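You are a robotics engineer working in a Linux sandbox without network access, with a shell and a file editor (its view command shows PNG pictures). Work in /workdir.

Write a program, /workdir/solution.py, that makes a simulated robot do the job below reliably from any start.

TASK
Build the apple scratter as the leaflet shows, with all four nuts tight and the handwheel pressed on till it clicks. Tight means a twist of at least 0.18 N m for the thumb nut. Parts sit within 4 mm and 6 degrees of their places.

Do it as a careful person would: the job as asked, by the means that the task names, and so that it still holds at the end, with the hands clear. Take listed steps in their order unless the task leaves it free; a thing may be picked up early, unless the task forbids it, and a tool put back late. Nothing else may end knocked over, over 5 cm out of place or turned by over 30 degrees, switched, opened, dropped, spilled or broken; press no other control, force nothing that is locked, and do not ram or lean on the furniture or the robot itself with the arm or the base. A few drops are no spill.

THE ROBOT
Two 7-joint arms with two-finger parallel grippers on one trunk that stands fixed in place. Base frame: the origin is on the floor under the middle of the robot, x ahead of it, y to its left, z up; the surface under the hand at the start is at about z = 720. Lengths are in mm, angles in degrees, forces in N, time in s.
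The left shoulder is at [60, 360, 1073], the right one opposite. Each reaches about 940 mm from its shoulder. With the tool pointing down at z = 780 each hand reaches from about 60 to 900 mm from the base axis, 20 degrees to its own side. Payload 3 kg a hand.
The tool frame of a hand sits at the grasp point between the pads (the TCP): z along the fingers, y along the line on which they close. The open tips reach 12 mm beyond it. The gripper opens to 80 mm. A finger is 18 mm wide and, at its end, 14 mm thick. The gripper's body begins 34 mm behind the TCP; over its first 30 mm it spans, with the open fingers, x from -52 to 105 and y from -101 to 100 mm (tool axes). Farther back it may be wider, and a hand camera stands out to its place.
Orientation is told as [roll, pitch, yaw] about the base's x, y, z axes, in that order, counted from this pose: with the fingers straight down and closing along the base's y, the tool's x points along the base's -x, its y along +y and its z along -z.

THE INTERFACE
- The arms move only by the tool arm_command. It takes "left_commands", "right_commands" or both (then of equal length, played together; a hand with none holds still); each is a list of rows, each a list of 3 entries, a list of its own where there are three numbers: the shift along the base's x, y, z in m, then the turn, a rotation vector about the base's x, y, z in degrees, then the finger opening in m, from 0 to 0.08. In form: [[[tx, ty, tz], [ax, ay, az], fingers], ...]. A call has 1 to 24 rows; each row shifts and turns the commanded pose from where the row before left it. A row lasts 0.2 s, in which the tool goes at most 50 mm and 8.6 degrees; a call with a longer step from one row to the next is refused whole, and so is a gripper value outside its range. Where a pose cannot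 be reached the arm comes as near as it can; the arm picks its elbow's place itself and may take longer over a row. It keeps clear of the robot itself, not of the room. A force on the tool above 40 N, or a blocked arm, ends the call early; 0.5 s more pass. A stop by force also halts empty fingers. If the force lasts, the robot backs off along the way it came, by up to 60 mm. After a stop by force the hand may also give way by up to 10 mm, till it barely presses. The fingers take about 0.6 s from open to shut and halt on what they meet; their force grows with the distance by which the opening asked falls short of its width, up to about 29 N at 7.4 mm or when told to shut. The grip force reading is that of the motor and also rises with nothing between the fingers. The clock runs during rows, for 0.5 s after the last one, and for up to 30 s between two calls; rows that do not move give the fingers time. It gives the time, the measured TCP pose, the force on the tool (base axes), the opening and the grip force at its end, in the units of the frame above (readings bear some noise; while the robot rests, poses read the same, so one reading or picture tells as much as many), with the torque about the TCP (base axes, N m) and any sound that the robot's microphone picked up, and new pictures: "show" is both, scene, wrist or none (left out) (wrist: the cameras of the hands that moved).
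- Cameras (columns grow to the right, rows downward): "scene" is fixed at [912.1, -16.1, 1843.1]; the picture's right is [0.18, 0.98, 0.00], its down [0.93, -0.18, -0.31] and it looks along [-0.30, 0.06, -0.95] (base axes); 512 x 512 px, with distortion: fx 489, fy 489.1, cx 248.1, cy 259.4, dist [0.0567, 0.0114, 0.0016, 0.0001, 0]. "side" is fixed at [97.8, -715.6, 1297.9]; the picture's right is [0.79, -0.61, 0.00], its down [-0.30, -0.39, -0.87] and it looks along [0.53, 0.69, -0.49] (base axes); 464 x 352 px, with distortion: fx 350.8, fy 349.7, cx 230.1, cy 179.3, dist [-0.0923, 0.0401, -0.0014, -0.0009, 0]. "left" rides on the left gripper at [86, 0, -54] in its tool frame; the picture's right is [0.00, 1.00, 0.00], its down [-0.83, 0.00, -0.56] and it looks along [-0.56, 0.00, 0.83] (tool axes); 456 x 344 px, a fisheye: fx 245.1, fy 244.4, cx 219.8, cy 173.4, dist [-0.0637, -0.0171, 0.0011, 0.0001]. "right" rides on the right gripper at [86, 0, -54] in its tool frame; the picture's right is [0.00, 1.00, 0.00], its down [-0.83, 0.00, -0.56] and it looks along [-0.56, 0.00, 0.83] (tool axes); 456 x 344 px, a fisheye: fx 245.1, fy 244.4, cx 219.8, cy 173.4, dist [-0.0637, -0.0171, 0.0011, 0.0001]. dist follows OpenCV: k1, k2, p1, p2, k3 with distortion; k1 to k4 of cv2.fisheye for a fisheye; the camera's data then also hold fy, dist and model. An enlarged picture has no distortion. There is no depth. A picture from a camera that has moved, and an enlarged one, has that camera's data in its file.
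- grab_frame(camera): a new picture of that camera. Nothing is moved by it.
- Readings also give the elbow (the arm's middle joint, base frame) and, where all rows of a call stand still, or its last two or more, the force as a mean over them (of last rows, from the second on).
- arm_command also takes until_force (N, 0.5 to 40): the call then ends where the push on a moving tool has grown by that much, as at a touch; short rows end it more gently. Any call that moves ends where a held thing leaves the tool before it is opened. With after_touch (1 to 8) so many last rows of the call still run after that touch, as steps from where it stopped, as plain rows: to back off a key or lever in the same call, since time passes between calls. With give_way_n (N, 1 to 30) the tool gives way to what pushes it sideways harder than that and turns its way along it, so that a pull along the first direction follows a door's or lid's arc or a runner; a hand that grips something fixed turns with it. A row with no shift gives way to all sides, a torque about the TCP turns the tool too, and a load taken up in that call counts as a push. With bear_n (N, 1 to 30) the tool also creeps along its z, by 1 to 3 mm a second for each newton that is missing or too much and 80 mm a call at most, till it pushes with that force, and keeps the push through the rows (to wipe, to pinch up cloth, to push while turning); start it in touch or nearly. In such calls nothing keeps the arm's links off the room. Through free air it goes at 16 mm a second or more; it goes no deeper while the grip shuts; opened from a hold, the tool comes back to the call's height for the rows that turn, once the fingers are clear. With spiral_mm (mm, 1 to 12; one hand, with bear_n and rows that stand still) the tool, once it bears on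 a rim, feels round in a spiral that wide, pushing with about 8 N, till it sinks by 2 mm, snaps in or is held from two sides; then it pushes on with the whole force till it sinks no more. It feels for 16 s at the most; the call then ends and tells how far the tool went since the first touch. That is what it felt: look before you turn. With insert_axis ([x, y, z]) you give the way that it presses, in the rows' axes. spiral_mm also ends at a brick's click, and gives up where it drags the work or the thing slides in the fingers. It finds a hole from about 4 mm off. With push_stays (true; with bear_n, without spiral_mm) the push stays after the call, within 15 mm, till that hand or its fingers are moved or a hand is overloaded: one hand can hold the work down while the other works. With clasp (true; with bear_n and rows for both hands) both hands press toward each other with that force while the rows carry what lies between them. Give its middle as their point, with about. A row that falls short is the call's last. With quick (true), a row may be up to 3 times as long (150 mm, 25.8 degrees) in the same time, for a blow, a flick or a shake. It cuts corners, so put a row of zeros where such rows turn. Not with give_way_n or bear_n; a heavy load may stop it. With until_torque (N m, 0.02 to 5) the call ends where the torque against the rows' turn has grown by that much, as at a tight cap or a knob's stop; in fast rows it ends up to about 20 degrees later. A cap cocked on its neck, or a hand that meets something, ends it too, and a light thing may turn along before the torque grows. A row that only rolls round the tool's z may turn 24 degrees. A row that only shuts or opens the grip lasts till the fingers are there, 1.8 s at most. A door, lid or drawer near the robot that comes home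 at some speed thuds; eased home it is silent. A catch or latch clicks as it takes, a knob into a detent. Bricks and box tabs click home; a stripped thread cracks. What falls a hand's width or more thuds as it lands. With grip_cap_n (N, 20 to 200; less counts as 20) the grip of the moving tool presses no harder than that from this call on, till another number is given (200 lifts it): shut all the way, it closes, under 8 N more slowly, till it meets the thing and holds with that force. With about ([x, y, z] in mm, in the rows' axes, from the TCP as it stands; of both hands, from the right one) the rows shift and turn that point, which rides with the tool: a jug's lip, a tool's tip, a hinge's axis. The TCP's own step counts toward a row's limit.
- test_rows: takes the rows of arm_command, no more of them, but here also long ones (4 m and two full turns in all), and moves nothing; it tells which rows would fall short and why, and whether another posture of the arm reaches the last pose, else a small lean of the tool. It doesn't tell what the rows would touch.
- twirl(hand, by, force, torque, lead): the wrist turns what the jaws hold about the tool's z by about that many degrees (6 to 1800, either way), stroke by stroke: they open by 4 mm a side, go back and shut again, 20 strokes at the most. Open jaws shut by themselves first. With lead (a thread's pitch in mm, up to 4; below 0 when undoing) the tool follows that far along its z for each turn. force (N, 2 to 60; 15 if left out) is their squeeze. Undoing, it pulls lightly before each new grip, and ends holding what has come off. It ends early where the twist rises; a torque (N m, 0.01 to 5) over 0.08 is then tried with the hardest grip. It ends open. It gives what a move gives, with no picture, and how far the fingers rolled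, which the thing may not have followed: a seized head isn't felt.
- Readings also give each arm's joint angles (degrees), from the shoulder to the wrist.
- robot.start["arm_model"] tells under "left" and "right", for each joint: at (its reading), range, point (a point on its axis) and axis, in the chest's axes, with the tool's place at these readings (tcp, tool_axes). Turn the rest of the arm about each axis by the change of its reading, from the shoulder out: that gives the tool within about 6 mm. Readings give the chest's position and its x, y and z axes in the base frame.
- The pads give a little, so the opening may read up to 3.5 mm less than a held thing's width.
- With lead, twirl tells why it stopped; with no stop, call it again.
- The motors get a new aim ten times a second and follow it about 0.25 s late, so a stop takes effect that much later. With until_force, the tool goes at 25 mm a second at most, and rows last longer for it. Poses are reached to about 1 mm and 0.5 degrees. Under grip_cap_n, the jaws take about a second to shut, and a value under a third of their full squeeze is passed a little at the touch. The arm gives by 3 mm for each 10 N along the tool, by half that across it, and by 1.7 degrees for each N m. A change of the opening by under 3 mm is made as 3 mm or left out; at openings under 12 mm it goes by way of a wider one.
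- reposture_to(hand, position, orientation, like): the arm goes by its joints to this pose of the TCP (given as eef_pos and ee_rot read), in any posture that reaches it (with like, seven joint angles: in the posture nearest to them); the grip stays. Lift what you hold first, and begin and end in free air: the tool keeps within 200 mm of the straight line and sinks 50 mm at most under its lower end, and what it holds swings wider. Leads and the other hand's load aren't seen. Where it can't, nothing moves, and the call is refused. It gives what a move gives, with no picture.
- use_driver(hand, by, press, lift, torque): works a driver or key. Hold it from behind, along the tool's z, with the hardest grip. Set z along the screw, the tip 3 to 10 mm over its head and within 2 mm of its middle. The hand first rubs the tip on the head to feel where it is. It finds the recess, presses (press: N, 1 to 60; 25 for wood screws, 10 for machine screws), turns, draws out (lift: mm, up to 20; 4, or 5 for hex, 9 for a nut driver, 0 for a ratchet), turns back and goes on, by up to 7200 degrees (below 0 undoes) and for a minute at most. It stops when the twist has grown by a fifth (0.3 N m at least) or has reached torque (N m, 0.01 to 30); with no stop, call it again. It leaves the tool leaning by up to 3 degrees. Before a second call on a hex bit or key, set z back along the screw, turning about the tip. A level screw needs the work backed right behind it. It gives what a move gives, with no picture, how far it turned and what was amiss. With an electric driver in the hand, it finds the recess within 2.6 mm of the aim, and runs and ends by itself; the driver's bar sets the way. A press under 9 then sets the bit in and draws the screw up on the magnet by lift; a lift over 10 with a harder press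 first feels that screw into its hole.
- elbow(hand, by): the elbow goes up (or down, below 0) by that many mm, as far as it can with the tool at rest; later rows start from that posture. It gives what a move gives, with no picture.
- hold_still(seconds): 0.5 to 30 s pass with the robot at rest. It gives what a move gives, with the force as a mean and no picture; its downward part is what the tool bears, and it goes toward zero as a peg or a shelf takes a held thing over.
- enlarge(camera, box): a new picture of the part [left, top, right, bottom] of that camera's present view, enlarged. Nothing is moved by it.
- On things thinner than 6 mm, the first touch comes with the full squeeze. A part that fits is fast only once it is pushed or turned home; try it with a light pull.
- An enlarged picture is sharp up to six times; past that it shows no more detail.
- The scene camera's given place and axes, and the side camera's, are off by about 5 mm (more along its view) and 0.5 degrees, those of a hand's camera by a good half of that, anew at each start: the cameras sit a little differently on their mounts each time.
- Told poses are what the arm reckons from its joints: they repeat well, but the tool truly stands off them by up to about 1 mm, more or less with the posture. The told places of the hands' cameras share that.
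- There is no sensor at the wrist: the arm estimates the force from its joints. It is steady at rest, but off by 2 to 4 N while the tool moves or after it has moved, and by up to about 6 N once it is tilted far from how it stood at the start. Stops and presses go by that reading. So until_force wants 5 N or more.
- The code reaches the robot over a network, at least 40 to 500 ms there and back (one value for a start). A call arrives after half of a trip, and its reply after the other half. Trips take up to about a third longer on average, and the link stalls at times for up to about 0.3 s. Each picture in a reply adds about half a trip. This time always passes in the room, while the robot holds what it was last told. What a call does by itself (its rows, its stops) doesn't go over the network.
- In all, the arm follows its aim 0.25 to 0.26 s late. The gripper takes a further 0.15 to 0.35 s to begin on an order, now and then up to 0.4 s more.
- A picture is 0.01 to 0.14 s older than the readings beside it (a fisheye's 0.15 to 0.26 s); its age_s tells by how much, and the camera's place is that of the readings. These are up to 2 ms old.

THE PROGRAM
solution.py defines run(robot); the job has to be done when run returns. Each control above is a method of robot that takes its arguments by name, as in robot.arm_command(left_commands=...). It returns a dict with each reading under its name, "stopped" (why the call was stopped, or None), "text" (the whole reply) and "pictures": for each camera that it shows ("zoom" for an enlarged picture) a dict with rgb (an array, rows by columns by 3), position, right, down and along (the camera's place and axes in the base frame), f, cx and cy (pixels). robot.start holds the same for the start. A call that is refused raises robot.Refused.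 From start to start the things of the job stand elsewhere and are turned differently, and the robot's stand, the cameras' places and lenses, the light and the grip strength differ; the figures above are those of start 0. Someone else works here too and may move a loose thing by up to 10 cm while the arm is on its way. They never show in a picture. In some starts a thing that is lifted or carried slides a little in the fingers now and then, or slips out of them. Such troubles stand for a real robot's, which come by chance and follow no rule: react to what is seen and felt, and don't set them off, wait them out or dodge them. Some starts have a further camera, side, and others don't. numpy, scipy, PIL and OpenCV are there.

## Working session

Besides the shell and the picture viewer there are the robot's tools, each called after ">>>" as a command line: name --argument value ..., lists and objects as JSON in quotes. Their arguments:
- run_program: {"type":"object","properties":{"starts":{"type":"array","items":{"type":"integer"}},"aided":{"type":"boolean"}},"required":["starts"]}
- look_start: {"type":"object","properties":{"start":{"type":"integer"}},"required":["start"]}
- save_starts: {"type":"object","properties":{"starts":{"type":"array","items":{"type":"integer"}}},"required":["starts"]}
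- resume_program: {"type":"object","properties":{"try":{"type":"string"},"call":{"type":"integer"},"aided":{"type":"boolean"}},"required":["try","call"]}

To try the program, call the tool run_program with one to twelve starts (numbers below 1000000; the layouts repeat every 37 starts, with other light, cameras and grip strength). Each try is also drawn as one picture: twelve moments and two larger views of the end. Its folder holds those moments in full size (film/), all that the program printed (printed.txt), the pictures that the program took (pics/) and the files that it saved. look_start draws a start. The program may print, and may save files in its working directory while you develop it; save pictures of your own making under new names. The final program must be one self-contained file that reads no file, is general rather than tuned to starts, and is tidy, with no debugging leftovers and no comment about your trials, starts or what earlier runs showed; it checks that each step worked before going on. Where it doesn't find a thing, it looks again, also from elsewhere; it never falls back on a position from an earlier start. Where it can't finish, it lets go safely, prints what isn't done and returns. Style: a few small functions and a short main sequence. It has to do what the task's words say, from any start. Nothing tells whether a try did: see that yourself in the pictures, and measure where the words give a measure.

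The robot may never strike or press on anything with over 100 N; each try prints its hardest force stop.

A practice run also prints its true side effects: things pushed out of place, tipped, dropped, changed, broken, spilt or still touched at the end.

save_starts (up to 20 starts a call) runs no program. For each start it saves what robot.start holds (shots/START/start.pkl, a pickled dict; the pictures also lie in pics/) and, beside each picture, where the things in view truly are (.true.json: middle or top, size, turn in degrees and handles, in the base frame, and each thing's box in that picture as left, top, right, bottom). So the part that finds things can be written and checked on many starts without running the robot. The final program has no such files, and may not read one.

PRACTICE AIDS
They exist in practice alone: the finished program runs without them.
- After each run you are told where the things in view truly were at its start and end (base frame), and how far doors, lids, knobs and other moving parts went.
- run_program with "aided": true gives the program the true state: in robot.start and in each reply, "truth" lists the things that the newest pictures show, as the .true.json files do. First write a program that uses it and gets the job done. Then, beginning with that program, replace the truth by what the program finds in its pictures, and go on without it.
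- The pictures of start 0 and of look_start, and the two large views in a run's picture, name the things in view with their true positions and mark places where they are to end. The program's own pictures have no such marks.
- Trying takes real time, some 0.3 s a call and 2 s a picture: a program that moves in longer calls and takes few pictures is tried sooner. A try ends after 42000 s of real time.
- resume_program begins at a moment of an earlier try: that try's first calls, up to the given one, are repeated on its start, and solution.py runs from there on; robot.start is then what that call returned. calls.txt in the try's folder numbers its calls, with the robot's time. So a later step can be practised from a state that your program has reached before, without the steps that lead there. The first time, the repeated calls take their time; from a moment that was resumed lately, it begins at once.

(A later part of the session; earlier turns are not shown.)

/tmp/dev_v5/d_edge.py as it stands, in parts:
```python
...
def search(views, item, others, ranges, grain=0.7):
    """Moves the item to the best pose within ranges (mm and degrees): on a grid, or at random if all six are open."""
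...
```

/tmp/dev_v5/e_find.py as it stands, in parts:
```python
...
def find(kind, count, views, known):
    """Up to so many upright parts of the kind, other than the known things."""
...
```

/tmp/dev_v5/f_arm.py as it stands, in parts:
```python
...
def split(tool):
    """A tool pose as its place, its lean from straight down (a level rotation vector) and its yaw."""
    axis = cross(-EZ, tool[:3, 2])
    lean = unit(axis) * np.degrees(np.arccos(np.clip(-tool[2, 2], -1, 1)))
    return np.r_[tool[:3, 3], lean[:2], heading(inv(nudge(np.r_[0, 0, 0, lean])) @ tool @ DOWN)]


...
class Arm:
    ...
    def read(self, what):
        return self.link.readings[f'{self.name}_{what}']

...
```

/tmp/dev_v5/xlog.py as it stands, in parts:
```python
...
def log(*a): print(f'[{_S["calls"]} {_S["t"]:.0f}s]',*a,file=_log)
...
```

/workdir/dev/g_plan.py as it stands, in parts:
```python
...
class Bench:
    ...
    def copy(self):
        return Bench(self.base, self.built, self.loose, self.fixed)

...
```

```bash
cd /workdir; python3 - <<'E'
import cv2,glob,numpy as np
ims=[]
for s in (0,3,6,11,20,26):
    f=sorted(glob.glob(f'runs/028_start{s}/best_*.jpg'),key=lambda f:int(f[:-4].split('_')[-1]))
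    pick={0:1,3:-1,6:-1,11:-1,20:0,26:-1}[s]
    print(s,f)
    im=cv2.imread(f[pick]); cv2.putText(im,str(s),(5,40),0,1,(0,0,255),2); ims.append(cv2.resize(im,None,fx=.75,fy=.75))
cv2.imwrite('/tmp/a.png',np.vstack([np.hstack(ims[k:k+2]) for k in (0,2,4)]))
E
cat dev/xtruth.py
```

```text
0 ['runs/028_start0/best_111.jpg', 'runs/028_start0/best_202.jpg', 'runs/028_start0/best_259.jpg', 'runs/028_start0/best_471.jpg', 'runs/028_start0/best_560.jpg', 'runs/028_start0/best_573.jpg', 'runs/028_start0/best_586.jpg', 'runs/028_start0/best_621.jpg', 'runs/028_start0/best_633.jpg', 'runs/028_start0/best_646.jpg', 'runs/028_start0/best_729.jpg', 'runs/028_start0/best_743.jpg', 'runs/028_start0/best_754.jpg', 'runs/028_start0/best_790.jpg', 'runs/028_start0/best_803.jpg', 'runs/028_start0/best_816.jpg', 'runs/028_start0/best_855.jpg', 'runs/028_start0/best_868.jpg', 'runs/028_start0/best_881.jpg', 'runs/028_start0/best_921.jpg', 'runs/028_start0/best_934.jpg', 'runs/028_start0/best_948.jpg', 'runs/028_start0/best_987.jpg', 'runs/028_start0/best_1002.jpg', 'runs/028_start0/best_1018.jpg', 'runs/028_start0/best_1058.jpg', 'runs/028_start0/best_1072.jpg', 'runs/028_start0/best_1085.jpg', 'runs/028_start0/best_1121.jpg', 'runs/028_start0/best_1135.jpg', 'runs/028_start0/best_1146.jpg', 'runs/028_start0/best_1185.jpg', 'runs/028_start0/best_1198.jpg', 'runs/028_start0/best_1212.jpg', 'runs/028_start0/best_1254.jpg', 'runs/028_start0/best_1267.jpg', 'runs/028_start0/best_1279.jpg', 'runs/028_start0/best_1315.jpg', 'runs/028_start0/best_1328.jpg', 'runs/028_start0/best_1345.jpg', 'runs/028_start0/best_1383.jpg', 'runs/028_start0/best_1396.jpg', 'runs/028_start0/best_1410.jpg', 'runs/028_start0/best_1449.jpg', 'runs/028_start0/best_1464.jpg', 'runs/028_start0/best_1477.jpg', 'runs/028_start0/best_1514.jpg',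 'runs/028_start0/best_1528.jpg', 'runs/028_start0/best_1542.jpg', 'runs/028_start0/best_1576.jpg', 'runs/028_start0/best_1592.jpg', 'runs/028_start0/best_1605.jpg', 'runs/028_start0/best_1646.jpg', 'runs/028_start0/best_1658.jpg', 'runs/028_start0/best_1670.jpg', 'runs/028_start0/best_1707.jpg', 'runs/028_start0/best_1722.jpg', 'runs/028_start0/best_1734.jpg', 'runs/028_start0/best_1773.jpg', 'runs/028_start0/best_1789.jpg', 'runs/028_start0/best_1800.jpg', 'runs/028_start0/best_1833.jpg', 'runs/028_start0/best_1848.jpg', 'runs/028_start0/best_1862.jpg', 'runs/028_start0/best_1901.jpg', 'runs/028_start0/best_1917.jpg', 'runs/028_start0/best_1934.jpg', 'runs/028_start0/best_1968.jpg', 'runs/028_start0/best_1982.jpg', 'runs/028_start0/best_1995.jpg']
3 ['runs/028_start3/best_138.jpg', 'runs/028_start3/best_217.jpg', 'runs/028_start3/best_348.jpg', 'runs/028_start3/best_440.jpg']
6 ['runs/028_start6/best_199.jpg', 'runs/028_start6/best_281.jpg', 'runs/028_start6/best_426.jpg', 'runs/028_start6/best_483.jpg', 'runs/028_start6/best_496.jpg']
11 ['runs/028_start11/best_107.jpg', 'runs/028_start11/best_204.jpg', 'runs/028_start11/best_326.jpg', 'runs/028_start11/best_483.jpg', 'runs/028_start11/best_553.jpg', 'runs/028_start11/best_765.jpg', 'runs/028_start11/best_866.jpg', 'runs/028_start11/best_959.jpg', 'runs/028_start11/best_1056.jpg', 'runs/028_start11/best_1343.jpg', 'runs/028_start11/best_1490.jpg', 'runs/028_start11/best_1533.jpg', 'runs/028_start11/best_1577.jpg', 'runs/028_start11/best_1621.jpg', 'runs/028_start11/best_1667.jpg', 'runs/028_start11/best_1717.jpg']
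20 ['runs/028_start20/best_161.jpg', 'runs/028_start20/best_213.jpg', 'runs/028_start20/best_354.jpg', 'runs/028_start20/best_490.jpg', 'runs/028_start20/best_675.jpg', 'runs/028_start20/best_871.jpg', 'runs/028_start20/best_1181.jpg']
26 ['runs/028_start26/best_134.jpg', 'runs/028_start26/best_203.jpg', 'runs/028_start26/best_345.jpg', 'runs/028_start26/best_396.jpg', 'runs/028_start26/best_450.jpg', 'runs/028_start26/best_468.jpg', 'runs/028_start26/best_645.jpg', 'runs/028_start26/best_883.jpg', 'runs/028_start26/best_1272.jpg', 'runs/028_start26/best_1325.jpg', 'runs/028_start26/best_1376.jpg', 'runs/028_start26/best_1427.jpg', 'runs/028_start26/best_1475.jpg', 'runs/028_start26/best_1618.jpg', 'runs/028_start26/best_1776.jpg', 'runs/028_start26/best_1790.jpg', 'runs/028_start26/best_1804.jpg', 'runs/028_start26/best_1842.jpg', 'runs/028_start26/best_1987.jpg', 'runs/028_start26/best_2002.jpg', 'runs/028_start26/best_2039.jpg', 'runs/028_start26/best_2190.jpg', 'runs/028_start26/best_2204.jpg']
NAMES={'scratter base':'base','pulp dish':'dish','oak cheek':'cheek','top rail':'rail','bronze bush':'bush','breast board':'board','studded drum':'drum','green hopper':'hopper','thumb nut':'nut','red handwheel':'wheel'}
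def layout(i):
    seen={}
    for f in glob.glob(f'/workdir/shots/{i}/pics/*.true.json'):
        for t in json.load(open(f))['things']: seen[(t['name'],tuple(t['centre']))]=t
    out=[]
    for t in seen.values():
        k=NAMES[t['name']]
        out.append((k,pose(t['centre'][0],t['centre'][1]+16.5,758,yaw=-90) if k=='drum' else pose(*t['centre'][:2],t['foot_top_z'][0],yaw=t['yaw'])))
    return out
def start(i): return pickle.load(open(f'/workdir/shots/{i}/start.pkl','rb'))
SURVEYED=sorted(int(f.split('start')[1].split('/')[0]) for f in glob.glob('/workdir/runs/01[78]_start*/views.pkl'))
def survey(i,calibrated=True):
    o=pickle.load(open(glob.glob(f'/workdir/runs/01[78]_start{i}/views.pkl')[0],'rb'))
    mounts={h:Item([],np.eye(4),(3,3,3,.4,.4,.4)) for h in HANDS}
    views=[View(v['picture'],mounts[v['hand']],v['gap']) for v in o]
    for v,r in zip(views,o): v.tag,v.hand=r['tag'],r['hand']
    if calibrated:
        lay=layout(i); b=single('base',[m for k,m in lay if k=='base'][0],(3,3,0,0,0,3))
        refine([v for v in views if v.tag=='cal'],[b],[(SHAPES[k],m) for k,m in lay if k=='cheek'],list(mounts.values()),rounds=(5,4,3,2,1.5,1,.7))
    return views,mounts
WHEELS=pickle.load(open('/tmp/wheels.pkl','rb')); WH={0:(811,-305,-126),1:(814,-366,122),2:(830,-285,-9),3:(885,-255,125),5:(849,-198,115),6:(797,-452,34),7:(781,-230,62),9:(864,-229,-132),11:(813,-325,96),14:(942,-252,-84),16:(803,-402,-81),22:(807,-343,128),26:(941,-370,144),33:(665,-210,-81)}
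def bench_of(i):
    lay=layout(i); d=[m for k,m in lay if k=='drum'][0]
    w=WH.get(i) or (*WHEELS[i][:2],i*77)
    loose=[Part(k,m) for k,m in lay if k!='base']+[Part('wheel',pose(w[0],w[1],720,yaw=w[2]))]
    leaf={2:(816,32),3:(893,74)}.get(i,(d[0,3]+101,d[1,3]-16.5-209))
    fixed=[Part('leaflet',pose(*leaf,720)),Part('cradle',d)]+[Part('rack',m) for k,m in lay if k=='board']
    return Bench([m for k,m in lay if k=='base'][0],[],loose,fixed)
def fake_arms():
    class Rb: start=start(1)
    link=Link(Rb()); return [Arm(link,h) for h in HANDS]
```

View /tmp/a.png

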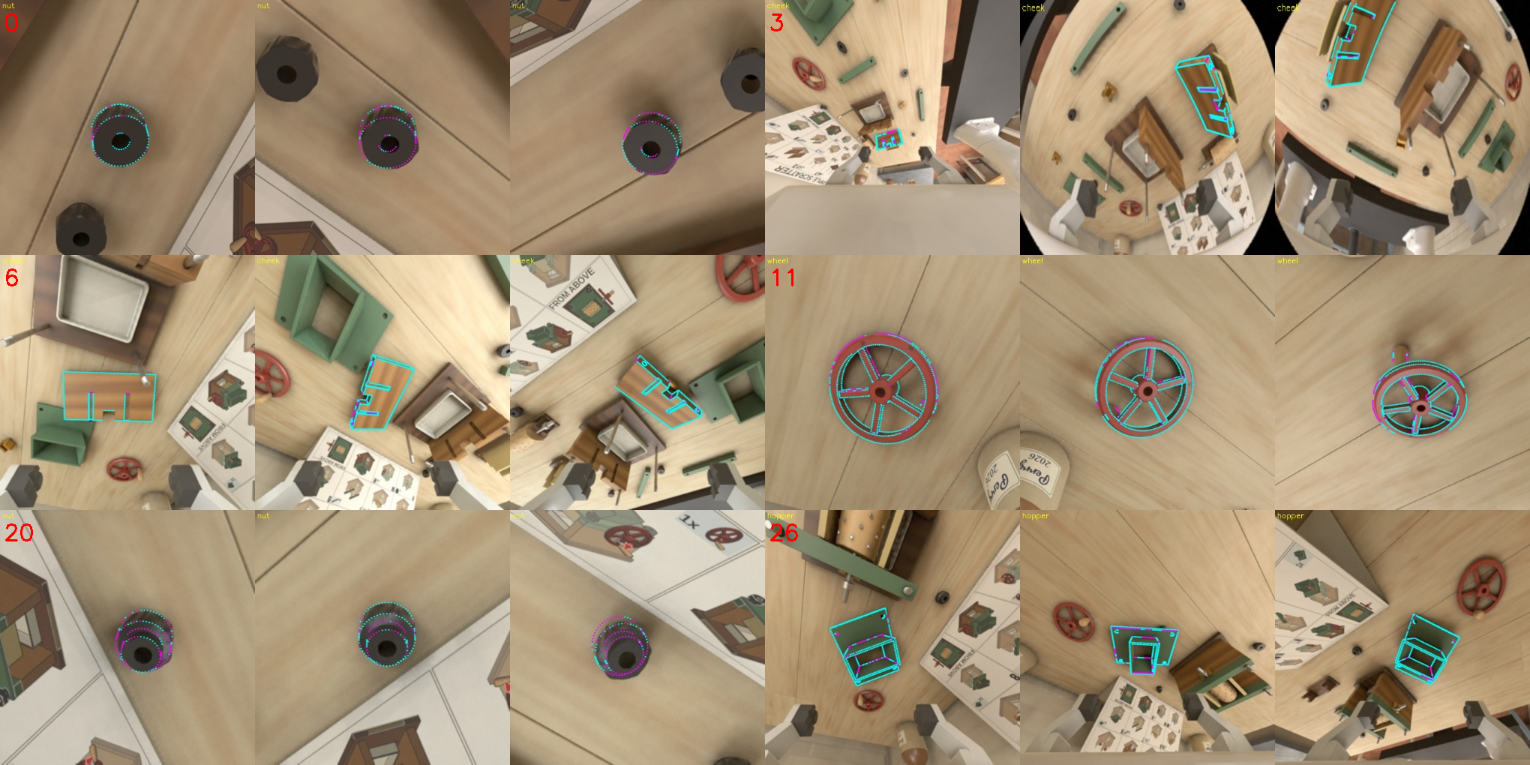

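```bash
cd /workdir; python3 - <<'E'
import re,glob,collections
C=collections.Counter(); n=0
for f in sorted(glob.glob('runs/02[2-8]_start*/log.txt')):
    L=open(f).read().split('\n'); cur=None; n+=1
    for i,l in enumerate(L):
        m=re.match(r'\[(\d+) (\d+)s\] +(FIT|STAGE) (\w+) (\w+)',l)
        if m: cur=(m[3],m[4]); t0=i
        if 'held thing left' in l or 'TROUBLE' in l and ('not in the fingers' in l or 'has turned' in l):
            if 'TROUBLE' in l and 'held thing' in l: continue
            if 'TROUBLE' in l and any('TROUBLE' in k for k in L[t0:i]): continue
            b=next((k for k in L[i:] if 'BEST '+cur[1] in k and float(re.search(r'm=([\d.]+)',k)[1])>.45),'')
            where=re.search(r"in (\[.*?\])",l); row=re.search(r'row (\d+)',l)
            print(f[5:-8].replace('_start',':'),cur[0][0],cur[1],'turned' if 'turned' in l else 'gone' if 'not in the' in l else (where[1].replace("'",''),row[1]),re.search(r'at (\[.*?\])',l)[1] if ' at [' in l else '',b[b.find('('):][:50])
            C[cur[1]]+=1
print(n,C)
E
```

```text
022:37 F bush ('[pick, must_go]', '5') [439.7, 38.8, 769.5] 
022:37 F board ('[pick, must_go]', '7') [550.1, 310.5, 828.2] 
022:37 F wheel ('[travel, must_go]', '24') [627.9, -171.0, 1041.8] 
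022:40 S nut gone  
022:41 F dish ('[travel, must_go]', '11') [516.6, 435.2, 927.6] 
022:41 F rail ('[travel, must_go]', '4') [416.6, 97.7, 865.2] 
022:41 F hopper ('[pick, must_go]', '6') [654.7, -300.7, 799.9] 
022:43 S bush ('[travel, must_go]', '14') [404.5, -237.0, 923.9] 
022:44 S bush gone  
022:50 F bush gone  
022:50 F wheel ('[travel, must_go]', '8') [407.4, -423.4, 977.4] 
022:51 S bush gone  
022:51 S bush gone  
022:51 S bush gone  
022:51 S bush gone  
022:51 S bush gone  
022:51 S bush gone  
022:51 S bush gone  
022:51 S bush gone  
022:51 S bush gone  
022:51 S bush gone  
022:51 S bush gone  
022:51 S bush gone  
022:51 S bush gone  
022:51 S bush gone  
022:53 F nut ('[travel, must_go]', '7') [773.2, 17.6, 947.9] 
022:57 S cheek ('[travel, must_go]', '7') [340.2, -10.7, 855.3] 
022:57 F dish ('[travel, must_go]', '24') [607.5, 82.0, 925.7] 
026:75 F board ('[travel, must_go]', '16') [543.6, 141.1, 934.8] (605.3 129.1 724.6 | 90.0 0.0 145.6) m=0.84/1.69
026:75 F board ('[travel, must_go]', '13') [476.5, -190.2, 927.6] (551.0 300.2 728.8 | -0.2 0.6 179.8) m=0.74/1.41
026:78 F bush ('[travel, must_go]', '4') [408.9, -48.8, 778.0] (417.2 -91.2 720.5 | -0.0 -0.0 71.9) m=0.71/1.63
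026:78 F rail ('[travel, must_go]', '5') [392.0, 123.0, 779.3] (370.2 73.8 720.9 | -0.0 0.0 130.6) m=0.80/1.76
026:78 F nut ('[travel, must_go]', '7') [647.7, 441.4, 776.5] (679.4 452.0 720.7 | -0.0 -0.0 -0.0) m=0.82/1.45
026:80 S nut ('[back_off, must_go]', '7') [772.5, -201.7, 767.7] (769.4 -201.8 721.2 | 0.0 -0.0 -0.0) m=0.80/1.43
026:80 S nut ('[travel, must_go]', '21') [356.2, -135.3, 775.9] (365.7 -139.4 733.2 | -19.7 -90.0 0.0) m=0.75/1.66
026:80 S rail ('[back_off, must_go]', '8') [763.8, -128.2, 763.9] (767.4 -56.5 720.5 | 0.0 0.0 172.7) m=0.82/2.05
026:80 F dish ('[travel, must_go]', '5') [654.5, 443.8, 769.3] (636.4 431.4 720.0 | 0.0 0.0 140.3) m=0.78/2.03
026:83 F bush ('[travel, must_go]', '7') [610.6, -100.0, 784.2] (615.1 -134.1 720.6 | -0.0 0.0 48.2) m=0.74/1.32
026:83 F nut ('[travel, must_go]', '10') [582.4, -161.7, 777.4] (616.8 -153.6 720.5 | 0.0 -0.0 0.0) m=0.76/1.46
026:85 S cheek ('[travel, must_go]', '6') [430.6, 243.2, 856.8] (420.9 212.9 720.1 | 0.0 0.0 -31.6) m=0.87/1.55
026:85 F nut ('[travel, must_go]', '9') [707.7, -424.1, 765.5] (718.8 -468.3 720.8 | 0.0 -0.0 0.0) m=0.78/1.44
027:10 S bush ('[travel, must_go]', '5') [480.7, -166.6, 827.3] (472.5 -165.0 720.7 | -0.0 0.0 148.6) m=0.77/1.42
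027:10 S nut ('[travel, must_go]', '13') [774.6, -193.0, 807.0] (794.3 -243.7 733.1 | 151.4 -90.0 0.0) m=0.66/1.79
027:10 F board ('[travel, must_go]', '9') [524.3, 159.2, 855.6] (521.5 169.7 724.6 | 90.0 -0.0 -19.7) m=0.80/1.90
027:19 F dish ('[insert, travel]', '8') [519.2, 455.4, 798.4] (509.0 483.6 719.8 | -0.0 -0.0 138.6) m=0.78/2.03
027:26 F board ('[travel, must_go]', '6') [654.6, 199.0, 837.3] (644.2 239.9 740.7 | 90.2 -0.6 -11.8) m=0.84/1.69
027:26 F board ('[travel, must_go]', '4') [458.9, 132.5, 876.7] (460.7 163.2 772.8 | 54.6 90.0 -36.4) m=0.66/2.19
027:9 F bush ('[travel, must_go]', '16') [435.4, 190.9, 909.1] (422.1 168.0 733.4 | 124.2 -90.0 0.0) m=0.80/1.15
027:9 F hopper ('[travel, must_go]', '12') [686.2, -225.8, 846.9] (678.1 -267.9 720.0 | -0.0 0.0 92.4) m=0.76/1.61
028:0 S nut ('[travel, must_go]', '7') [784.9, -2.6, 872.3] (787.0 -2.5 720.8 | 0.0 -0.0 -0.0) m=0.81/1.39
028:0 S nut ('[travel, must_go]', '7') [784.8, -1.5, 872.8] (787.3 -1.8 720.7 | 0.0 -0.0 -0.0) m=0.80/1.38
028:0 F cheek turned  (573.2 237.4 720.7 | -0.0 0.0 89.5) m=0.86/1.69
028:13 F dish ('[travel, must_go]', '6') [719.4, 493.4, 782.7] (680.5 541.0 719.9 | -0.0 -0.0 135.0) m=0.84/2.03
028:13 F cheek ('[travel, must_go]', '14') [614.5, 210.5, 994.5] (578.9 218.4 721.1 | 0.0 -0.0 -86.6) m=0.87/1.85
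028:13 F bush turned  (486.3 -128.3 720.5 | -0.0 0.0 -1.2) m=0.78/1.67
028:13 F bush turned  (502.6 -121.8 720.4 | -0.0 0.0 11.4) m=0.74/1.49
028:13 F bush turned  (502.6 -121.8 720.4 | -0.0 0.0 11.4) m=0.74/1.49
028:13 F bush ('[travel, must_go]', '3') [487.8, -130.2, 792.7] (502.6 -121.8 720.4 | -0.0 0.0 11.4) m=0.74/1.49
028:13 F wheel ('[travel, must_go]', '8') [435.7, -344.0, 768.7] (424.4 -368.7 721.5 | 0.0 -0.0 64.2) m=0.74/1.98
028:20 S nut ('[back_off, must_go]', '8') [780.8, 55.8, 766.7] (829.6 58.2 742.2 | 180.0 0.0 -177.3) m=0.65/1.89
028:26 F cheek ('[travel, must_go]', '21') [656.5, 60.2, 992.8] (668.1 66.5 719.1 | 0.0 0.0 -97.8) m=0.83/1.78
028:26 F board ('[travel, must_go]', '17') [694.1, 57.5, 933.3] (671.3 95.2 723.4 | 90.0 0.0 133.9) m=0.78/1.79
028:5 F cheek ('[travel, must_go]', '12') [409.8, 435.1, 881.3] (431.5 410.2 730.3 | 56.6 -90.0 0.0) m=0.88/1.26
028:5 F cheek ('[travel, must_go]', '18') [383.3, 529.6, 838.9] (426.7 512.8 720.3 | -0.0 -0.0 117.2) m=0.83/1.54
028:5 F bush ('[travel, must_go]', '13') [470.3, -354.0, 778.2] (470.2 -394.9 720.4 | -0.0 0.0 160.2) m=0.77/1.46
028:5 F board ('[travel, must_go]', '7') [651.7, 326.2, 843.7] (623.6 317.6 724.4 | 90.0 -0.0 0.6) m=0.73/1.83
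028:5 F hopper turned  (623.9 -271.6 719.7 | 0.0 0.0 173.6) m=0.73/1.61
028:5 F nut ('[travel, must_go]', '13') [475.6, -24.2, 910.7] (454.3 -61.3 742.3 | -180.0 0.0 140.0) m=0.65/1.88
028:5 F wheel ('[travel, must_go]', '23') [511.2, -148.3, 796.4] (526.6 -125.7 721.0 | 0.0 0.0 14.7) m=0.71/1.99
028:6 S bush ('[travel, must_go]', '7') [677.7, -231.1, 857.8] (667.7 -228.8 721.3 | -0.0 0.0 33.0) m=0.79/1.37
028:6 F cheek turned  (521.3 -217.4 720.5 | 0.0 -0.0 -90.4) m=0.82/1.72
028:7 F rail ('[travel, must_go]', '7') [428.0, -20.2, 861.7] (431.1 36.3 720.4 | 0.0 0.0 168.7) m=0.89/1.62
028:8 F board ('[travel, must_go]', '6') [563.9, 163.6, 843.5] (551.7 178.4 723.6 | 90.0 0.0 4.4) m=0.78/1.83
58 Counter({'bush': 28, 'nut': 12, 'board': 9, 'cheek': 8, 'dish': 5, 'wheel': 4, 'rail': 4, 'hopper': 3})
```

```bash
cd /workdir; python3 /tmp/steps.py 028_start26 | cut -c1-700 | tail -22; grep -A48 "FIT hopper" runs/028_start20/log.txt | tail -50 | grep -v STOP | cut -c1-200 | head -48
```

```text
590 1365s F board l 7.4 | sight 0.87 f.97 STOP:r17 the held thing left the  !!the left hand was stopped: stopped in row 17  {BEST board (671.3 95.2 723.4 | 90.0 0.0 133.9) m=0.78/1.79}
645 1479s D board r 5.8 | sight 0.72 S {BEAR [510.5, 1} {BEAR [446.5, 1} | sight 0.52
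661 1542s S board r 7.3 | sight 0.72 f.89 f.82 S | sight 0.63
691 1609s F board l 7.3 | sight 0.86 f.95 f.88 a.75 a.74 a.74 f.89 <56.7> S f.89 <1.1> seen 0.85 -0.2 -0.3 0.5
734 1707s F board r 7.0 {drift -69 -> -} | sight 0.87 f.89 {drift -41 -> -} f.93 a.73(1.8) a.73 a.73 f.92 <56.8> S f.92 <0.3> seen 0.94 0.1 0.1 0.2
781 1833s F drum l 2.9 | sight 0.59 f.68(3.9) f.74(2.1) a.74 a.74 a.75 f.75 <31.2> f.79(1.4) <1.9> seen 0.71 -0.4 0.5 -0.0
828 1940s F rail r 4.9 | sight 0.88 f.91 {SLIP rail 16 (} !!harness slip {BEST rail (663.9 -199.9 730.0 | -104.2 -90.0 0.0) m=0.88/1.60}
883 2056s D rail r 4.4 | sight 0.60 S {BEAR [538.1, -} {BEAR [478.3, -} | sight 0.64
895 2114s S rail r 8.1 | sight 0.82 f.96 f.95 S | sight 0.89
923 2180s F rail r 4.9 | sight 0.90 f.94 f.91 a.73 a.73 a.72 S f.92 <38.7> <38.7> f.93 a.73 a.71 S f.92 <39.5> <39.5> f.92 a.72 a.71 S f.92 <38.9> <38.9> f.91 a.73 a.73 S f.91 <39.0> <39.0> f.92 a.73 a.72 S f.92 <38.8> <38.8> f.92 a.72 a.72 f.92 <37.0> f.89 <0.2> seen 0.85 -0.2 -0.4 0.5
1034 2404s F rail l 4.9 | sight 0.92 f.93 f.93 a.71 a.71 a.71 f.94 <37.2> S f.92 <0.1> seen 0.85 -0.5 -0.8 0.9
1080 2506s F hopper r 7.5 a.79 | sight 0.74 f.58 f.71 a.70 a.74 a.76 S f.71 <18.3> <18.3> f.72 a.74 a.73 S f.71 <17.8> <17.8> f.71 a.74 a.75 S f.72 <18.5> <18.5> f.72 a.73 a.73 S f.71 <18.3> <18.3> f.72 a.74 a.74 S f.71 <18.1> <18.1> f.72 a.74 a.74 S f.72 <18.9> <18.9> f.73 !!the hopper does not go in f.59 S | sight 0.77
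1220 2769s F hopper r 7.5 a.79 | sight 0.76 f.61 {SLIP hopper 8 } !!harness slip {BEST hopper (771.2 -271.7 734.6 | 1.6 10.2 38.4) m=0.73/1.71}
1272 2889s D wheel r 4.7 | sight 0.74 S {BEAR [827.8, -} {BEAR [812.9, -} | sight 0.24 !!the wheel is not where it was {BEST wheel (844.4 -471.5 720.3 | -0.0 0.0 145.5) m=0.73/1.91}
1325 3019s F hopper r 10.2 a.78(1.6) | sight 0.72 !!the right hand falls short {BEST hopper (769.6 -268.9 734.0 | 1.5 10.3 37.7) m=0.75/1.70}
1376 3122s F hopper r 7.4 a.79 | sight 0.72 !!the right hand falls short {BEST hopper (767.3 -261.7 720.2 | 0.0 0.0 35.2) m=0.46/1.69}
1427 3221s F hopper r 8.9 a.78(1.7) | sight 0.31 !!the hopper is not where it was {BEST hopper (766.7 -265.5 733.8 | 1.2 10.5 37.1) m=0.75/1.70}
1475 3324s F hopper r 3.4 a.79(1.6) | sight 0.73 f.61 f.74 a.75 a.74 a.73 S f.75 <19.2> <19.2> f.75 a.73 a.73 S f.74 <18.7> <18.7> f.74 a.73 a.74 S f.73 <17.9> <17.9> f.73 a.75 a.73 S f.74 <18.3> <18.3> f.74 a.74 a.74 S f.73 <18.1> <18.1> f.73 a.75 a.74 S f.73 <19.3> <19.3> f.73 !!the hopper does not go in f.61 | sight 0.31 !!the hopper is not where it was {BEST hopper (767.0 -265.4 733.8 | -1.1 -10.4 -143.0) m=0.75/1.70}
1618 3591s F hopper r 3.3 a.78 | sight 0.73 f.64(1.7) f.69 a.75 a.76 a.76 S f.71 <19.1> <19.1> f.71 a.76 a.77 S f.71 <18.7> <18.7> f.71 a.78 a.77 S f.71 <18.2> <18.2> f.70 a.78 a.74 S f.71 <18.0> <18.0> f.71 a.74 a.73 S f.71 <18.3> <18.3> f.71 a.74 a.74 S f.71 <19.0> <19.0> f.71 !!the hopper does not go in f.59 | sight 0.25 !!the hopper is not where it was {BEST hopper (773.6 -264.6 720.4 | -0.0 -0.0 39.9) m=0.43/1.68} {BEST hopper (684.8 -40.2 853.8 | 0.0 -0.0 -91.3) m=0.22/1.43} {BEST hopper (731.6 -142.3 736.3 | 0.0 -0.0 -2.3) m=0.19/1.03} {BEST hopper (767.7 -265.2 733.3 | -0.3 12.0 36.6) m=0.74/1.68}
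1842 4028s F hopper r 7.6 a.80 | sight 0.72 f.57 f.70 a.72 a.74 a.75 S f.72 <19.2> <19.2> f.72 a.73 a.73 S f.72 <18.7> <18.7> f.72 a.75 a.75 S f.72 <19.2> <19.2> f.72 a.73 a.74 S f.71 <18.7> <18.7> f.72 a.74 a.74 S f.72 <18.9> <18.9> f.72 a.75 a.75 S f.72 <19.2> <19.2> f.72 !!the hopper does not go in f.58 S | sight 0.25 !!the hopper is not where it was {BEST hopper (778.5 -260.3 720.1 | -0.0 0.0 37.7) m=0.43/1.70} {BEST hopper (685.1 -40.3 853.6 | 0.0 -0.0 -91.0) m=0.21/1.43} {BEST hopper (768.7 -264.5 733.2 | 0.3 -11.7 -143.6) m=0.74/1.65}
2039 4412s F hopper r 7.5 a.79 | sight 0.72 f.58 f.72 a.75 a.72 a.72 S f.73 <18.2> <18.2> f.74 a.73 a.74 S f.73 <18.8> <18.8> f.74 a.75 a.75 S f.73 <18.7> <18.7> f.73 a.75 a.73 S f.72 <19.0> <19.0> f.73 a.73 a.75 S f.72 <17.3> <17.3> f.73 a.74 a.75 S f.73 <18.5> <18.5> f.73 !!the hopper does not go in f.59 S | sight 0.27 !!the hopper is not where it was {BEST hopper (685.0 -40.8 854.6 | 0.0 -0.0 -91.2) m=0.22/1.41} {BEST hopper (768.9 -264.5 733.1 | 0.2 -11.7 -143.6) m=0.75/1.71}
2204 4740s F hopper r 7.6 a.80 | sight 0.73 f.60 f.71 a.74 a.71 a.73 S f.71 <19.2> <19.2> f.73 a.73 a.73 S f.72 <19.1> <19.1> f.72 a.76 a.74 S f.72 <18.5> <18.5> f.73 a.73 a.76 S f.72 <18.3> <18.3> f.73 a.71 a.71 S f.72 <18.2> <18.2> f.72 a.76 a.76 S f.72 <19.2> <19.2> f.73 !!the hopper does not go in f.60 | sight 0.26 !!the hopper is not where it was
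[1019 2063s] FIT hopper left score 6.8 from (639.5 481.1 720.2 | 0.0 -0.0 90.0) tool (639.5 481.1 770.2 | -0.0 0.0 -90.0) open 80 l0 o0 c0 t0 to (628.5 39.3 862.1 | 0.0 0.0 -94.7)
[1027 2079s]    #145 aim [ 0.29 -0.46 -1.45 -0.   -0.01 -0.12] m=0.74/0.20
[1031 2086s]    #146 sight [ 0.86 -0.31 -0.15 -0.   -0.    0.04] m=0.72/0.51
[1037 2095s]    #147 feel gap 78.0 [-0.03  0.11  0.39 -0.31  0.12  0.04] m=0.61/0.44 [-0.03  0.11  0.39 -0.31  0.12  0.04] m=0.61/0.44
[1042 2109s]    #148 feel gap 78.0 [ 0.28 -0.07  0.07  0.01  0.13 -0.08] m=0.67/0.45 [ 0.28 -0.07  0.07  0.01  0.13 -0.08] m=0.67/0.45
[1046 2116s]    #149 aim [ 0.17  0.16 -0.02 -0.    0.01  0.1 ] m=0.80/0.04 [-0.08  0.08 -0.07 -0.02  0.05  0.04] m=0.68/0.45
[1049 2121s]    #150 aim [-0.03  0.45 -0.2  -0.   -0.01 -0.02] m=0.79/0.04 [-0.1   0.24  0.14 -0.03 -0.02  0.04] m=0.67/0.45
[1050 2121s]    #151 aim [ 0.01 -0.03 -0.19 -0.   -0.01 -0.02] m=0.79/0.04 [-0.03 -0.02  0.01  0.01  0.03 -0.  ] m=0.68/0.45
[1056 2133s]    #152 feel gap 78.0 [-0.09 -0.55 -0.2   0.06 -0.02 -0.07] m=0.68/0.45 [-0.09 -0.55 -0.2   0.06 -0.02 -0.07] m=0.68/0.45
[1056 2133s]       off seat [ 0.34 -0.59 19.11 -0.02  0.09  0.07] F [1.2, 1.6, -2.6]
[1056 2133s]       off seat [ 0.34 -0.59 19.11 -0.02  0.09  0.07] F [1.2, 1.6, -2.6]
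[1058 2134s]    #153 feel gap 78.0 [-0.06  0.49 -0.13 -0.06  0.01  0.1 ] m=0.67/0.45 [-0.06  0.49 -0.13 -0.06  0.01  0.1 ] m=0.67/0.45
[1063 2144s]    #154 aim [ 0.09 -0.08 -0.24 -0.   -0.02  0.02] m=0.79/0.05 [-0.03 -0.16 -0.    0.01 -0.03 -0.04] m=0.66/0.45
[1067 2151s]    #155 aim [-0.12  0.15 -0.16 -0.   -0.01  0.  ] m=0.80/0.04 [0.02 0.03 0.11 0.   0.01 0.03] m=0.67/0.45
[1072 2159s]    #156 feel gap 78.0 [-0.06 -0.27  0.22  0.06  0.03  0.02] m=0.68/0.45 [-0.06 -0.27  0.22  0.06  0.03  0.02] m=0.68/0.45
[1072 2159s]       off seat [-0.32 -0.27 19.21  0.06  0.1   0.13] F [0.5, 2.2, -2.2]
[1072 2159s]       off seat [-0.32 -0.27 19.21  0.06  0.1   0.13] F [0.5, 2.2, -2.2]
[1074 2161s]    #157 feel gap 78.0 [ 0.06  0.3  -0.14 -0.05 -0.04  0.  ] m=0.67/0.45 [ 0.06  0.3  -0.14 -0.05 -0.04  0.  ] m=0.67/0.45
[1075 2161s]    #158 aim [ 0.06 -0.13 -0.24 -0.   -0.01 -0.01] m=0.80/0.04 [ 0.1  -0.07  0.08  0.01  0.02  0.  ] m=0.67/0.45
[1076 2161s]    #159 aim [ 0.01 -0.06 -0.23 -0.   -0.01 -0.  ] m=0.79/0.04 [-0.   -0.    0.02  0.    0.01 -0.  ] m=0.67/0.45
[1079 2166s]    #160 feel gap 78.0 [ 0.06  0.38 -0.38 -0.08  0.26 -0.02] m=0.66/0.45 [ 0.06  0.38 -0.38 -0.08  0.26 -0.02] m=0.66/0.45
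[1079 2166s]       off seat [ 0.2   0.11 18.61  0.17  0.25 -0.04] F [1.2, 2.3, -2.8]
[1079 2166s]       off seat [ 0.2   0.11 18.61  0.17  0.25 -0.04] F [1.2, 2.3, -2.8]
[1081 2167s]    #161 feel gap 78.0 [-0.11 -0.47  0.52  0.1  -0.05  0.03] m=0.66/0.45 [-0.11 -0.47  0.52  0.1  -0.05  0.03] m=0.66/0.45
[1086 2177s]    #162 aim [-0.03  0.2  -0.21 -0.   -0.   -0.02] m=0.82/0.05 [-0.05  0.11 -0.29 -0.02  0.01 -0.01] m=0.66/0.45
[1088 2179s]    #163 aim [-0.16 -0.35 -0.24 -0.   -0.01  0.04] m=0.80/0.05 [ 0.17 -0.13  0.05  0.01 -0.01 -0.02] m=0.66/0.45
[1094 2190s]    #164 feel gap 78.0 [ 0.19 -0.06 -0.01  0.03  0.07  0.09] m=0.67/0.45 [ 0.19 -0.06 -0.01  0.03  0.07  0.09] m=0.67/0.45
[1094 2190s]       off seat [-0.19 -0.13 18.84 -0.05 -0.03  0.05] F [1.3, 2.7, -1.3]
[1094 2190s]       off seat [-0.19 -0.13 18.84 -0.05 -0.03  0.05] F [1.3, 2.7, -1.3]
[1096 2192s]    #165 feel gap 78.0 [-0.4  -0.01 -0.14 -0.06 -0.02 -0.05] m=0.66/0.45 [-0.4  -0.01 -0.14 -0.06 -0.02 -0.05] m=0.66/0.45
[1098 2194s]    #166 aim [-0.03  0.25 -0.2  -0.   -0.01 -0.02] m=0.80/0.05 [ 0.24  0.14  0.26 -0.02 -0.02  0.02] m=0.65/0.45
[1103 2204s]    #167 aim [ 0.32 -0.12 -0.24 -0.   -0.02  0.01] m=0.81/0.04 [-0.22 -0.19 -0.34  0.04  0.02 -0.08] m=0.65/0.45
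[1109 2215s]    #168 feel gap 78.0 [ 0.1   0.18  0.12 -0.05  0.08  0.  ] m=0.66/0.45 [ 0.1   0.18  0.12 -0.05  0.08  0.  ] m=0.66/0.45
[1109 2215s]       off seat [-0.04  0.48 19.64  0.25  0.44 -0.33] F [-2.4, 2.7, 0.8]
[1109 2215s]       off seat [-0.04  0.48 19.64  0.25  0.44 -0.33] F [-2.4, 2.7, 0.8]
[1111 2216s]    #169 feel gap 78.0 [-0.13  0.02 -0.02 -0.   -0.05  0.05] m=0.64/0.45 [-0.13  0.02 -0.02 -0.   -0.05  0.05] m=0.64/0.45
[1116 2226s]    #170 aim [-0.09 -0.04 -0.16 -0.   -0.01  0.01] m=0.82/0.05 [ 0.15  0.06  0.07  0.01  0.11 -0.05] m=0.66/0.45
[1117 2226s]    #171 aim [-0.    0.01 -0.14 -0.   -0.01  0.02] m=0.83/0.05 [ 0.    0.04 -0.01  0.   -0.   -0.01] m=0.66/0.45
[1121 2233s]    #172 feel gap 78.0 [ 0.23  0.09 -0.31  0.08 -0.04  0.04] m=0.66/0.45 [ 0.23  0.09 -0.31  0.08 -0.04  0.04] m=0.66/0.45
[1121 2233s]       off seat [ 0.26 -0.6  15.3  -0.35 -0.14 -0.09] F [0.8, 2.3, -1.5]
[1123 2235s]    #173 feel gap 78.0 [ 0.06 -0.11  0.1  -0.05  0.12  0.21] m=0.56/0.43 [ 0.06 -0.11  0.1  -0.05  0.12  0.21] m=0.56/0.43
[1123 2235s]       off seat [ 0.33 -0.22  1.4   0.3   0.07 -0.19] F [0.0, 2.5, -0.9]
[1126 2239s]    #174 confirm [ 0.05 -0.27  0.21  0.    0.01  0.02] m=0.68/0.06 [-0.07  0.18  1.35  0.01 -0.21 -0.2 ] m=0.67/0.47
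```

```bash
cd /workdir; cat > /tmp/s1.py <<'E'
import re,glob,collections,sys
import numpy as np
np.set_printoptions(suppress=True,precision=2,linewidth=200)
R=collections.defaultdict(list)
for f in sorted(glob.glob(sys.argv[1] if len(sys.argv)>1 else '/workdir/runs/02[2-9]_start*/log.txt')):
    L=open(f).read().split('\n'); cur=None
    for l in L+['[0 0s] STAGE x x']:
        m=re.match(r'\[(\d+) (\d+)s\] +(FIT|STAGE|DRAG|TIGHTEN) (\S+) (\S+)',l)
        if m:
            if cur and cur['offs']: R[cur['kind']].append(cur)
            cur=dict(run=f.split('/')[-2].replace('_start',':'),kind=m[4],arm=m[5][0],offs=[],aims=0,fail=False,call=m[1]) if m[3]=='FIT' else None
        elif cur and 'off seat' in l: cur['offs'].append(np.array(re.findall(r'\[([^\]]*)\]',l)[1].split(),float))
        elif cur and ' aim ' in l and l.count('m=')==2: cur['aims']+=1
        elif cur and 'does not go in' in l: cur['fail']=True
for k,v in R.items():
    n=collections.Counter('F' if c['fail'] else max(1,(c['aims']-1)//2) for c in v)
    ok=[c for c in v if not c['fail']]
    print(k,len(v),dict(n),'first',np.mean([c['offs'][0] for c in ok],0),'sd',np.std([c['offs'][0] for c in ok],0))
    print('    ',[f"{c['run']}{c['arm']}@{c['call']}:{'F' if c['fail'] else (c['aims']-1)//2}" for c in v if c['fail'] or c['aims']>6])
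E
python3 /tmp/s1.py
```

```text
dish 47 {1: 47} first [ 0.01  0.16  1.3   0.16 -0.12 -0.03] sd [0.32 0.47 0.4  0.31 0.14 0.14]
     []
cheek 91 {1: 82, 3: 1, 2: 7, 'F': 1} first [ -0.01  -0.   137.3    0.03  -0.     0.04] sd [0.42 0.38 0.94 0.15 0.14 0.16]
     ['022:45l@321:3', '028:18r@1524:F']
bush 88 {1: 79, 2: 8, 3: 1} first [-0.22  0.28 22.14  0.58  0.05 -0.02] sd [0.3  0.38 0.75 0.49 0.13 0.15]
     ['026:88r@418:3']
board 79 {1: 78, 2: 1} first [ 0.08  0.22 56.4   0.03 -0.06 -0.07] sd [0.51 0.26 0.46 0.12 0.34 0.13]
     []
drum 36 {1: 31, 2: 3, 4: 2} first [-0.24 -4.86 31.52  0.   -0.05 -0.05] sd [0.63 6.03 1.91 0.14 0.41 0.17]
     ['025:74l@489:4', '026:88l@611:4']
rail 71 {1: 70, 6: 1} first [-0.25  0.03 37.42  0.13 -0.01  0.07] sd [0.38 0.32 0.6  0.34 0.11 0.12]
     ['028:26r@923:6']
hopper 41 {1: 31, 2: 2, 'F': 7, 6: 1} first [ 0.03  0.03 15.32  0.01  0.03  0.02] sd [0.38 0.34 1.05 0.15 0.18 0.12]
     ['026:85r@659:F', '028:20l@1019:6', '028:26r@1080:F', '028:26r@1475:F', '028:26r@1618:F', '028:26r@1842:F', '028:26r@2039:F', '028:26r@2204:F']
nut 130 {2: 2, 1: 117, 4: 4, 3: 5, 'F': 1, 5: 1} first [-0.04  0.1   8.39  0.    0.01  0.  ] sd [0.36 0.34 1.48 0.12 0.27 0.14]
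     ['022:41l@714:4', '022:41l@956:3', '022:43r@832:3', '022:44l@666:4', '022:45l@764:4', '022:45r@934:F', '022:45r@1054:3', '022:48r@647:5', '022:48r@768:3', '022:53l@526:4', '022:53l@688:3']
wheel 26 {1: 26} first [ 0.21  0.06 16.85  0.03 -0.13  0.11] sd [0.3  0.31 0.48 0.12 0.15 0.36]
     []
```

```bash
cd /workdir; cat > /tmp/s2.py <<'E'
import re,glob,collections,sys
import numpy as np
np.set_printoptions(suppress=True,precision=2,linewidth=200)
for f in sorted(glob.glob('/workdir/runs/02[5-9]_start*/log.txt')):
    L=open(f).read().split('\n'); cur=None
    for l in L+['[0 0s] STAGE x x']:
        m=re.match(r'\[(\d+) (\d+)s\] +(FIT|STAGE|DRAG|TIGHTEN) (\S+) (\S+)',l)
        if 'FOUND' in l: by=float(re.search(r'base \(.*?(\S+)\)',l)[1])
        if m:
            if cur and cur['out']: print(cur['run'],cur['arm'],'half' if cur['half'] else '    ','n',len(cur['out']),'cum',cur['out'][0][0],'off',cur['out'][0][1],'seen',cur['seen'],'last',cur['last'],cur.get('conf',''))
            cur=dict(run=f.split('/')[-2].replace('_start',':'),arm=m[5][0],cum=np.zeros(6),out=[],half=abs((float(l.split()[-1][:-1])-by+180)%360-180)>90,new=0) if m[3]=='FIT' and m[4]=='hopper' else None
        elif cur and 'off seat' in l:
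            v=np.array(re.findall(r'\[([^\]]*)\]',l)[1].split(),float); cur['last']=v[[0,1,2,5]]
            if cur['new']: cur['out'].append((cur['cum'][[0,1,2,5]].copy(),v[[0,1,5]])); cur['new']=0
        elif cur and ' aim ' in l and l.count('m=')==2: cur['cum']+=np.array(re.findall(r'\[([^\]]*)\]',l)[1].split(),float); cur['new']=1; cur['seen']=re.search(r'm=(\S+)',l)[1]
E
python3 /tmp/s2.py; python3 - <<'E'
import cv2,numpy as np,re
L=open('/workdir/runs/028_start26/log.txt').read().split('\n')
i=[k for k,l in enumerate(L) if 'FIT hopper' in l][0]
n=[int(re.search(r'#(\d+)',l)[1]) for l in L[i:i+12] if ' aim ' in l]
ims=[cv2.imread(f'/workdir/runs/028_start26/d{k:03d}.jpg') for k in (n[0],n[2])]+[cv2.imread(f'/workdir/runs/028_start20/d{k:03d}.jpg') for k in (145,151)]
cv2.imwrite('/tmp/a.png',cv2.resize(np.vstack([np.hstack(ims[:2]),np.hstack(ims[2:])]),None,fx=1.5,fy=1.5))
E
```

```text
025:74 r half n 1 cum [-0.73  0.45 -0.44 -0.04] off [ 0.16 -0.29  0.01] seen 0.71/0.05 last [ 1.14 -0.42  1.04 -0.07] 
025:89 r half n 1 cum [-0.39 -0.25  0.21  0.17] off [-0.17  0.08  0.21] seen 0.74/0.06 last [0.73 0.29 0.32 0.45] 
026:76 r half n 1 cum [-0.58 -1.17 -0.55  0.08] off [ 0.22 -0.16 -0.1 ] seen 0.63/0.05 last [ 1.04 -0.68  0.91  0.07] 
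026:77 r half n 1 cum [-0.79 -0.25  0.23 -0.15] off [-0.05  0.04 -0.03] seen 0.75/0.05 last [ 1.35 -0.12  0.55  0.07] 
026:78 r half n 1 cum [-0.42 -0.12 -0.57  0.4 ] off [-0.18  0.07 -0.17] seen 0.73/0.06 last [ 0.14  0.51  1.15 -0.07] 
026:79 r half n 1 cum [-0.54  0.37  0.26  0.03] off [-0.09  0.42  0.06] seen 0.77/0.06 last [ 0.91 -0.19  0.41  0.29] 
026:80 r half n 1 cum [-0.23 -0.3  -0.74  0.16] off [-0.24  0.08  0.12] seen 0.76/0.05 last [ 0.63 -0.99  1.02  0.24] 
026:81 r half n 1 cum [-0.48 -0.74 -0.54  0.26] off [-0.47 -0.27  0.07] seen 0.75/0.06 last [ 0.89 -0.74  0.92  0.28] 
026:82 r half n 1 cum [-0.04  0.35 -0.02  0.02] off [-0.14 -0.13 -0.15] seen 0.66/0.05 last [ 1.07  0.05  0.68 -0.02] 
026:83 r half n 1 cum [ 0.56 -0.3  -0.24  0.1 ] off [0.56 0.14 0.  ] seen 0.70/0.06 last [ 1.32 -0.5   0.53 -0.  ] 
026:84 r half n 1 cum [ 0.06  0.5  -0.62  0.12] off [-0.2  -0.11  0.05] seen 0.67/0.05 last [ 0.74 -0.03  0.88  0.16] 
026:85 r      n 6 cum [ 1.97  2.09 -0.16  1.43] off [ 0.44 -0.43 -0.32] seen 0.53/0.04 last [ 0.02 -1.19 20.64  0.04] 
026:85 r      n 1 cum [-1.36  0.02 -0.03  0.24] off [ 0.18 -0.08 -0.01] seen 0.68/0.04 last [-0.16 -0.38  0.86  0.03] 
026:88 r half n 1 cum [-0.4  -1.12 -0.03  0.24] off [-0.63 -0.18 -0.11] seen 0.66/0.03 last [-1.26 -0.36  0.92 -0.05] 
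027:1 r half n 1 cum [ 0.06  0.14 -0.24  0.32] off [-0.37  0.88 -0.25] seen 0.69/0.05 last [ 0.56  0.27  0.85 -0.1 ] 
027:12 r half n 1 cum [-0.37 -0.67 -0.18  0.1 ] off [-0.28 -0.13 -0.03] seen 0.76/0.05 last [ 0.81 -0.44  1.73  0.21] 
027:14 r half n 1 cum [ 0.17 -1.27 -0.48  0.04] off [0.2  0.14 0.05] seen 0.74/0.05 last [ 0.73 -0.38  1.88  0.29] 
027:15 r half n 1 cum [-0.19  0.25 -0.09  0.04] off [ 0.2   0.61 -0.05] seen 0.71/0.05 last [ 1.69  0.39  0.66 -0.21] 
027:2 l      n 1 cum [-0.77  0.81  0.19  0.35] off [ 0.01 -0.09 -0.12] seen 0.75/0.04 last [-0.52  0.18  0.42 -0.23] 
027:22 r half n 1 cum [-0.24 -0.69 -0.42  0.11] off [-0.19 -0.18  0.04] seen 0.67/0.05 last [ 0.79 -0.7   1.07  0.17] 
027:9 r half n 1 cum [ 0.03 -0.11 -0.01 -0.25] off [-0.28  0.32  0.19] seen 0.71/0.05 last [ 0.75 -0.36  0.17  0.11] 
028:11 r      n 1 cum [-0.17  0.58  0.06  0.09] off [ 0.66 -0.44  0.08] seen 0.77/0.05 last [ 0.97 -0.61  0.67  0.46] 
028:13 r half n 1 cum [ 0.03 -0.76 -0.16  0.21] off [-0.18 -0.08 -0.03] seen 0.76/0.05 last [ 1.   -0.41  1.28 -0.07] 
028:20 l      n 6 cum [ 0.15  0.58 -0.41  0.06] off [ 0.34 -0.59  0.07] seen 0.83/0.05 last [ 0.33 -0.22  1.4  -0.19] 
028:26 r half n 6 cum [ 0.29  0.85 -0.03 -0.1 ] off [0.13 0.38 0.07] seen 0.74/0.06 last [-0.19 -1.16 18.94 -0.03] 
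028:26 r half n 6 cum [ 0.27  0.83 -0.05 -0.11] off [-0.22 -0.35  0.03] seen 0.74/0.06 last [-0.04 -0.39 19.32  0.29] 
028:26 r half n 6 cum [ 0.1   0.67 -0.07  0.05] off [ 0.08 -0.03 -0.06] seen 0.74/0.07 last [-0.32 -0.68 19.01  0.33] 
028:26 r half n 6 cum [ 0.24  0.72 -0.23 -0.12] off [ 0.21 -0.13  0.24] seen 0.75/0.06 last [ 0.45 -1.02 19.22  0.06] 
028:26 r half n 6 cum [-0.01  0.63 -0.04  0.01] off [ 0.53  0.33 -0.26] seen 0.75/0.06 last [-0.05 -0.52 18.53 -0.03] 
028:26 r half n 6 cum [ 0.35  0.96  0.11 -0.02] off [-0.38 -0.04  0.02] seen 0.76/0.06 last [ 0.04 -0.72 19.17 -0.23] 
028:5 r half n 1 cum [-0.08 -0.17 -0.    0.28] off [ 0.21 -0.42 -0.07] seen 0.71/0.06 last [ 1.1  -0.56  1.12  0.28] 
028:7 r half n 1 cum [ 0.35 -0.66 -0.37 -0.01] off [0.53 0.74 0.25] seen 0.72/0.05 last [ 0.67 -0.45  0.79  0.16] 
```

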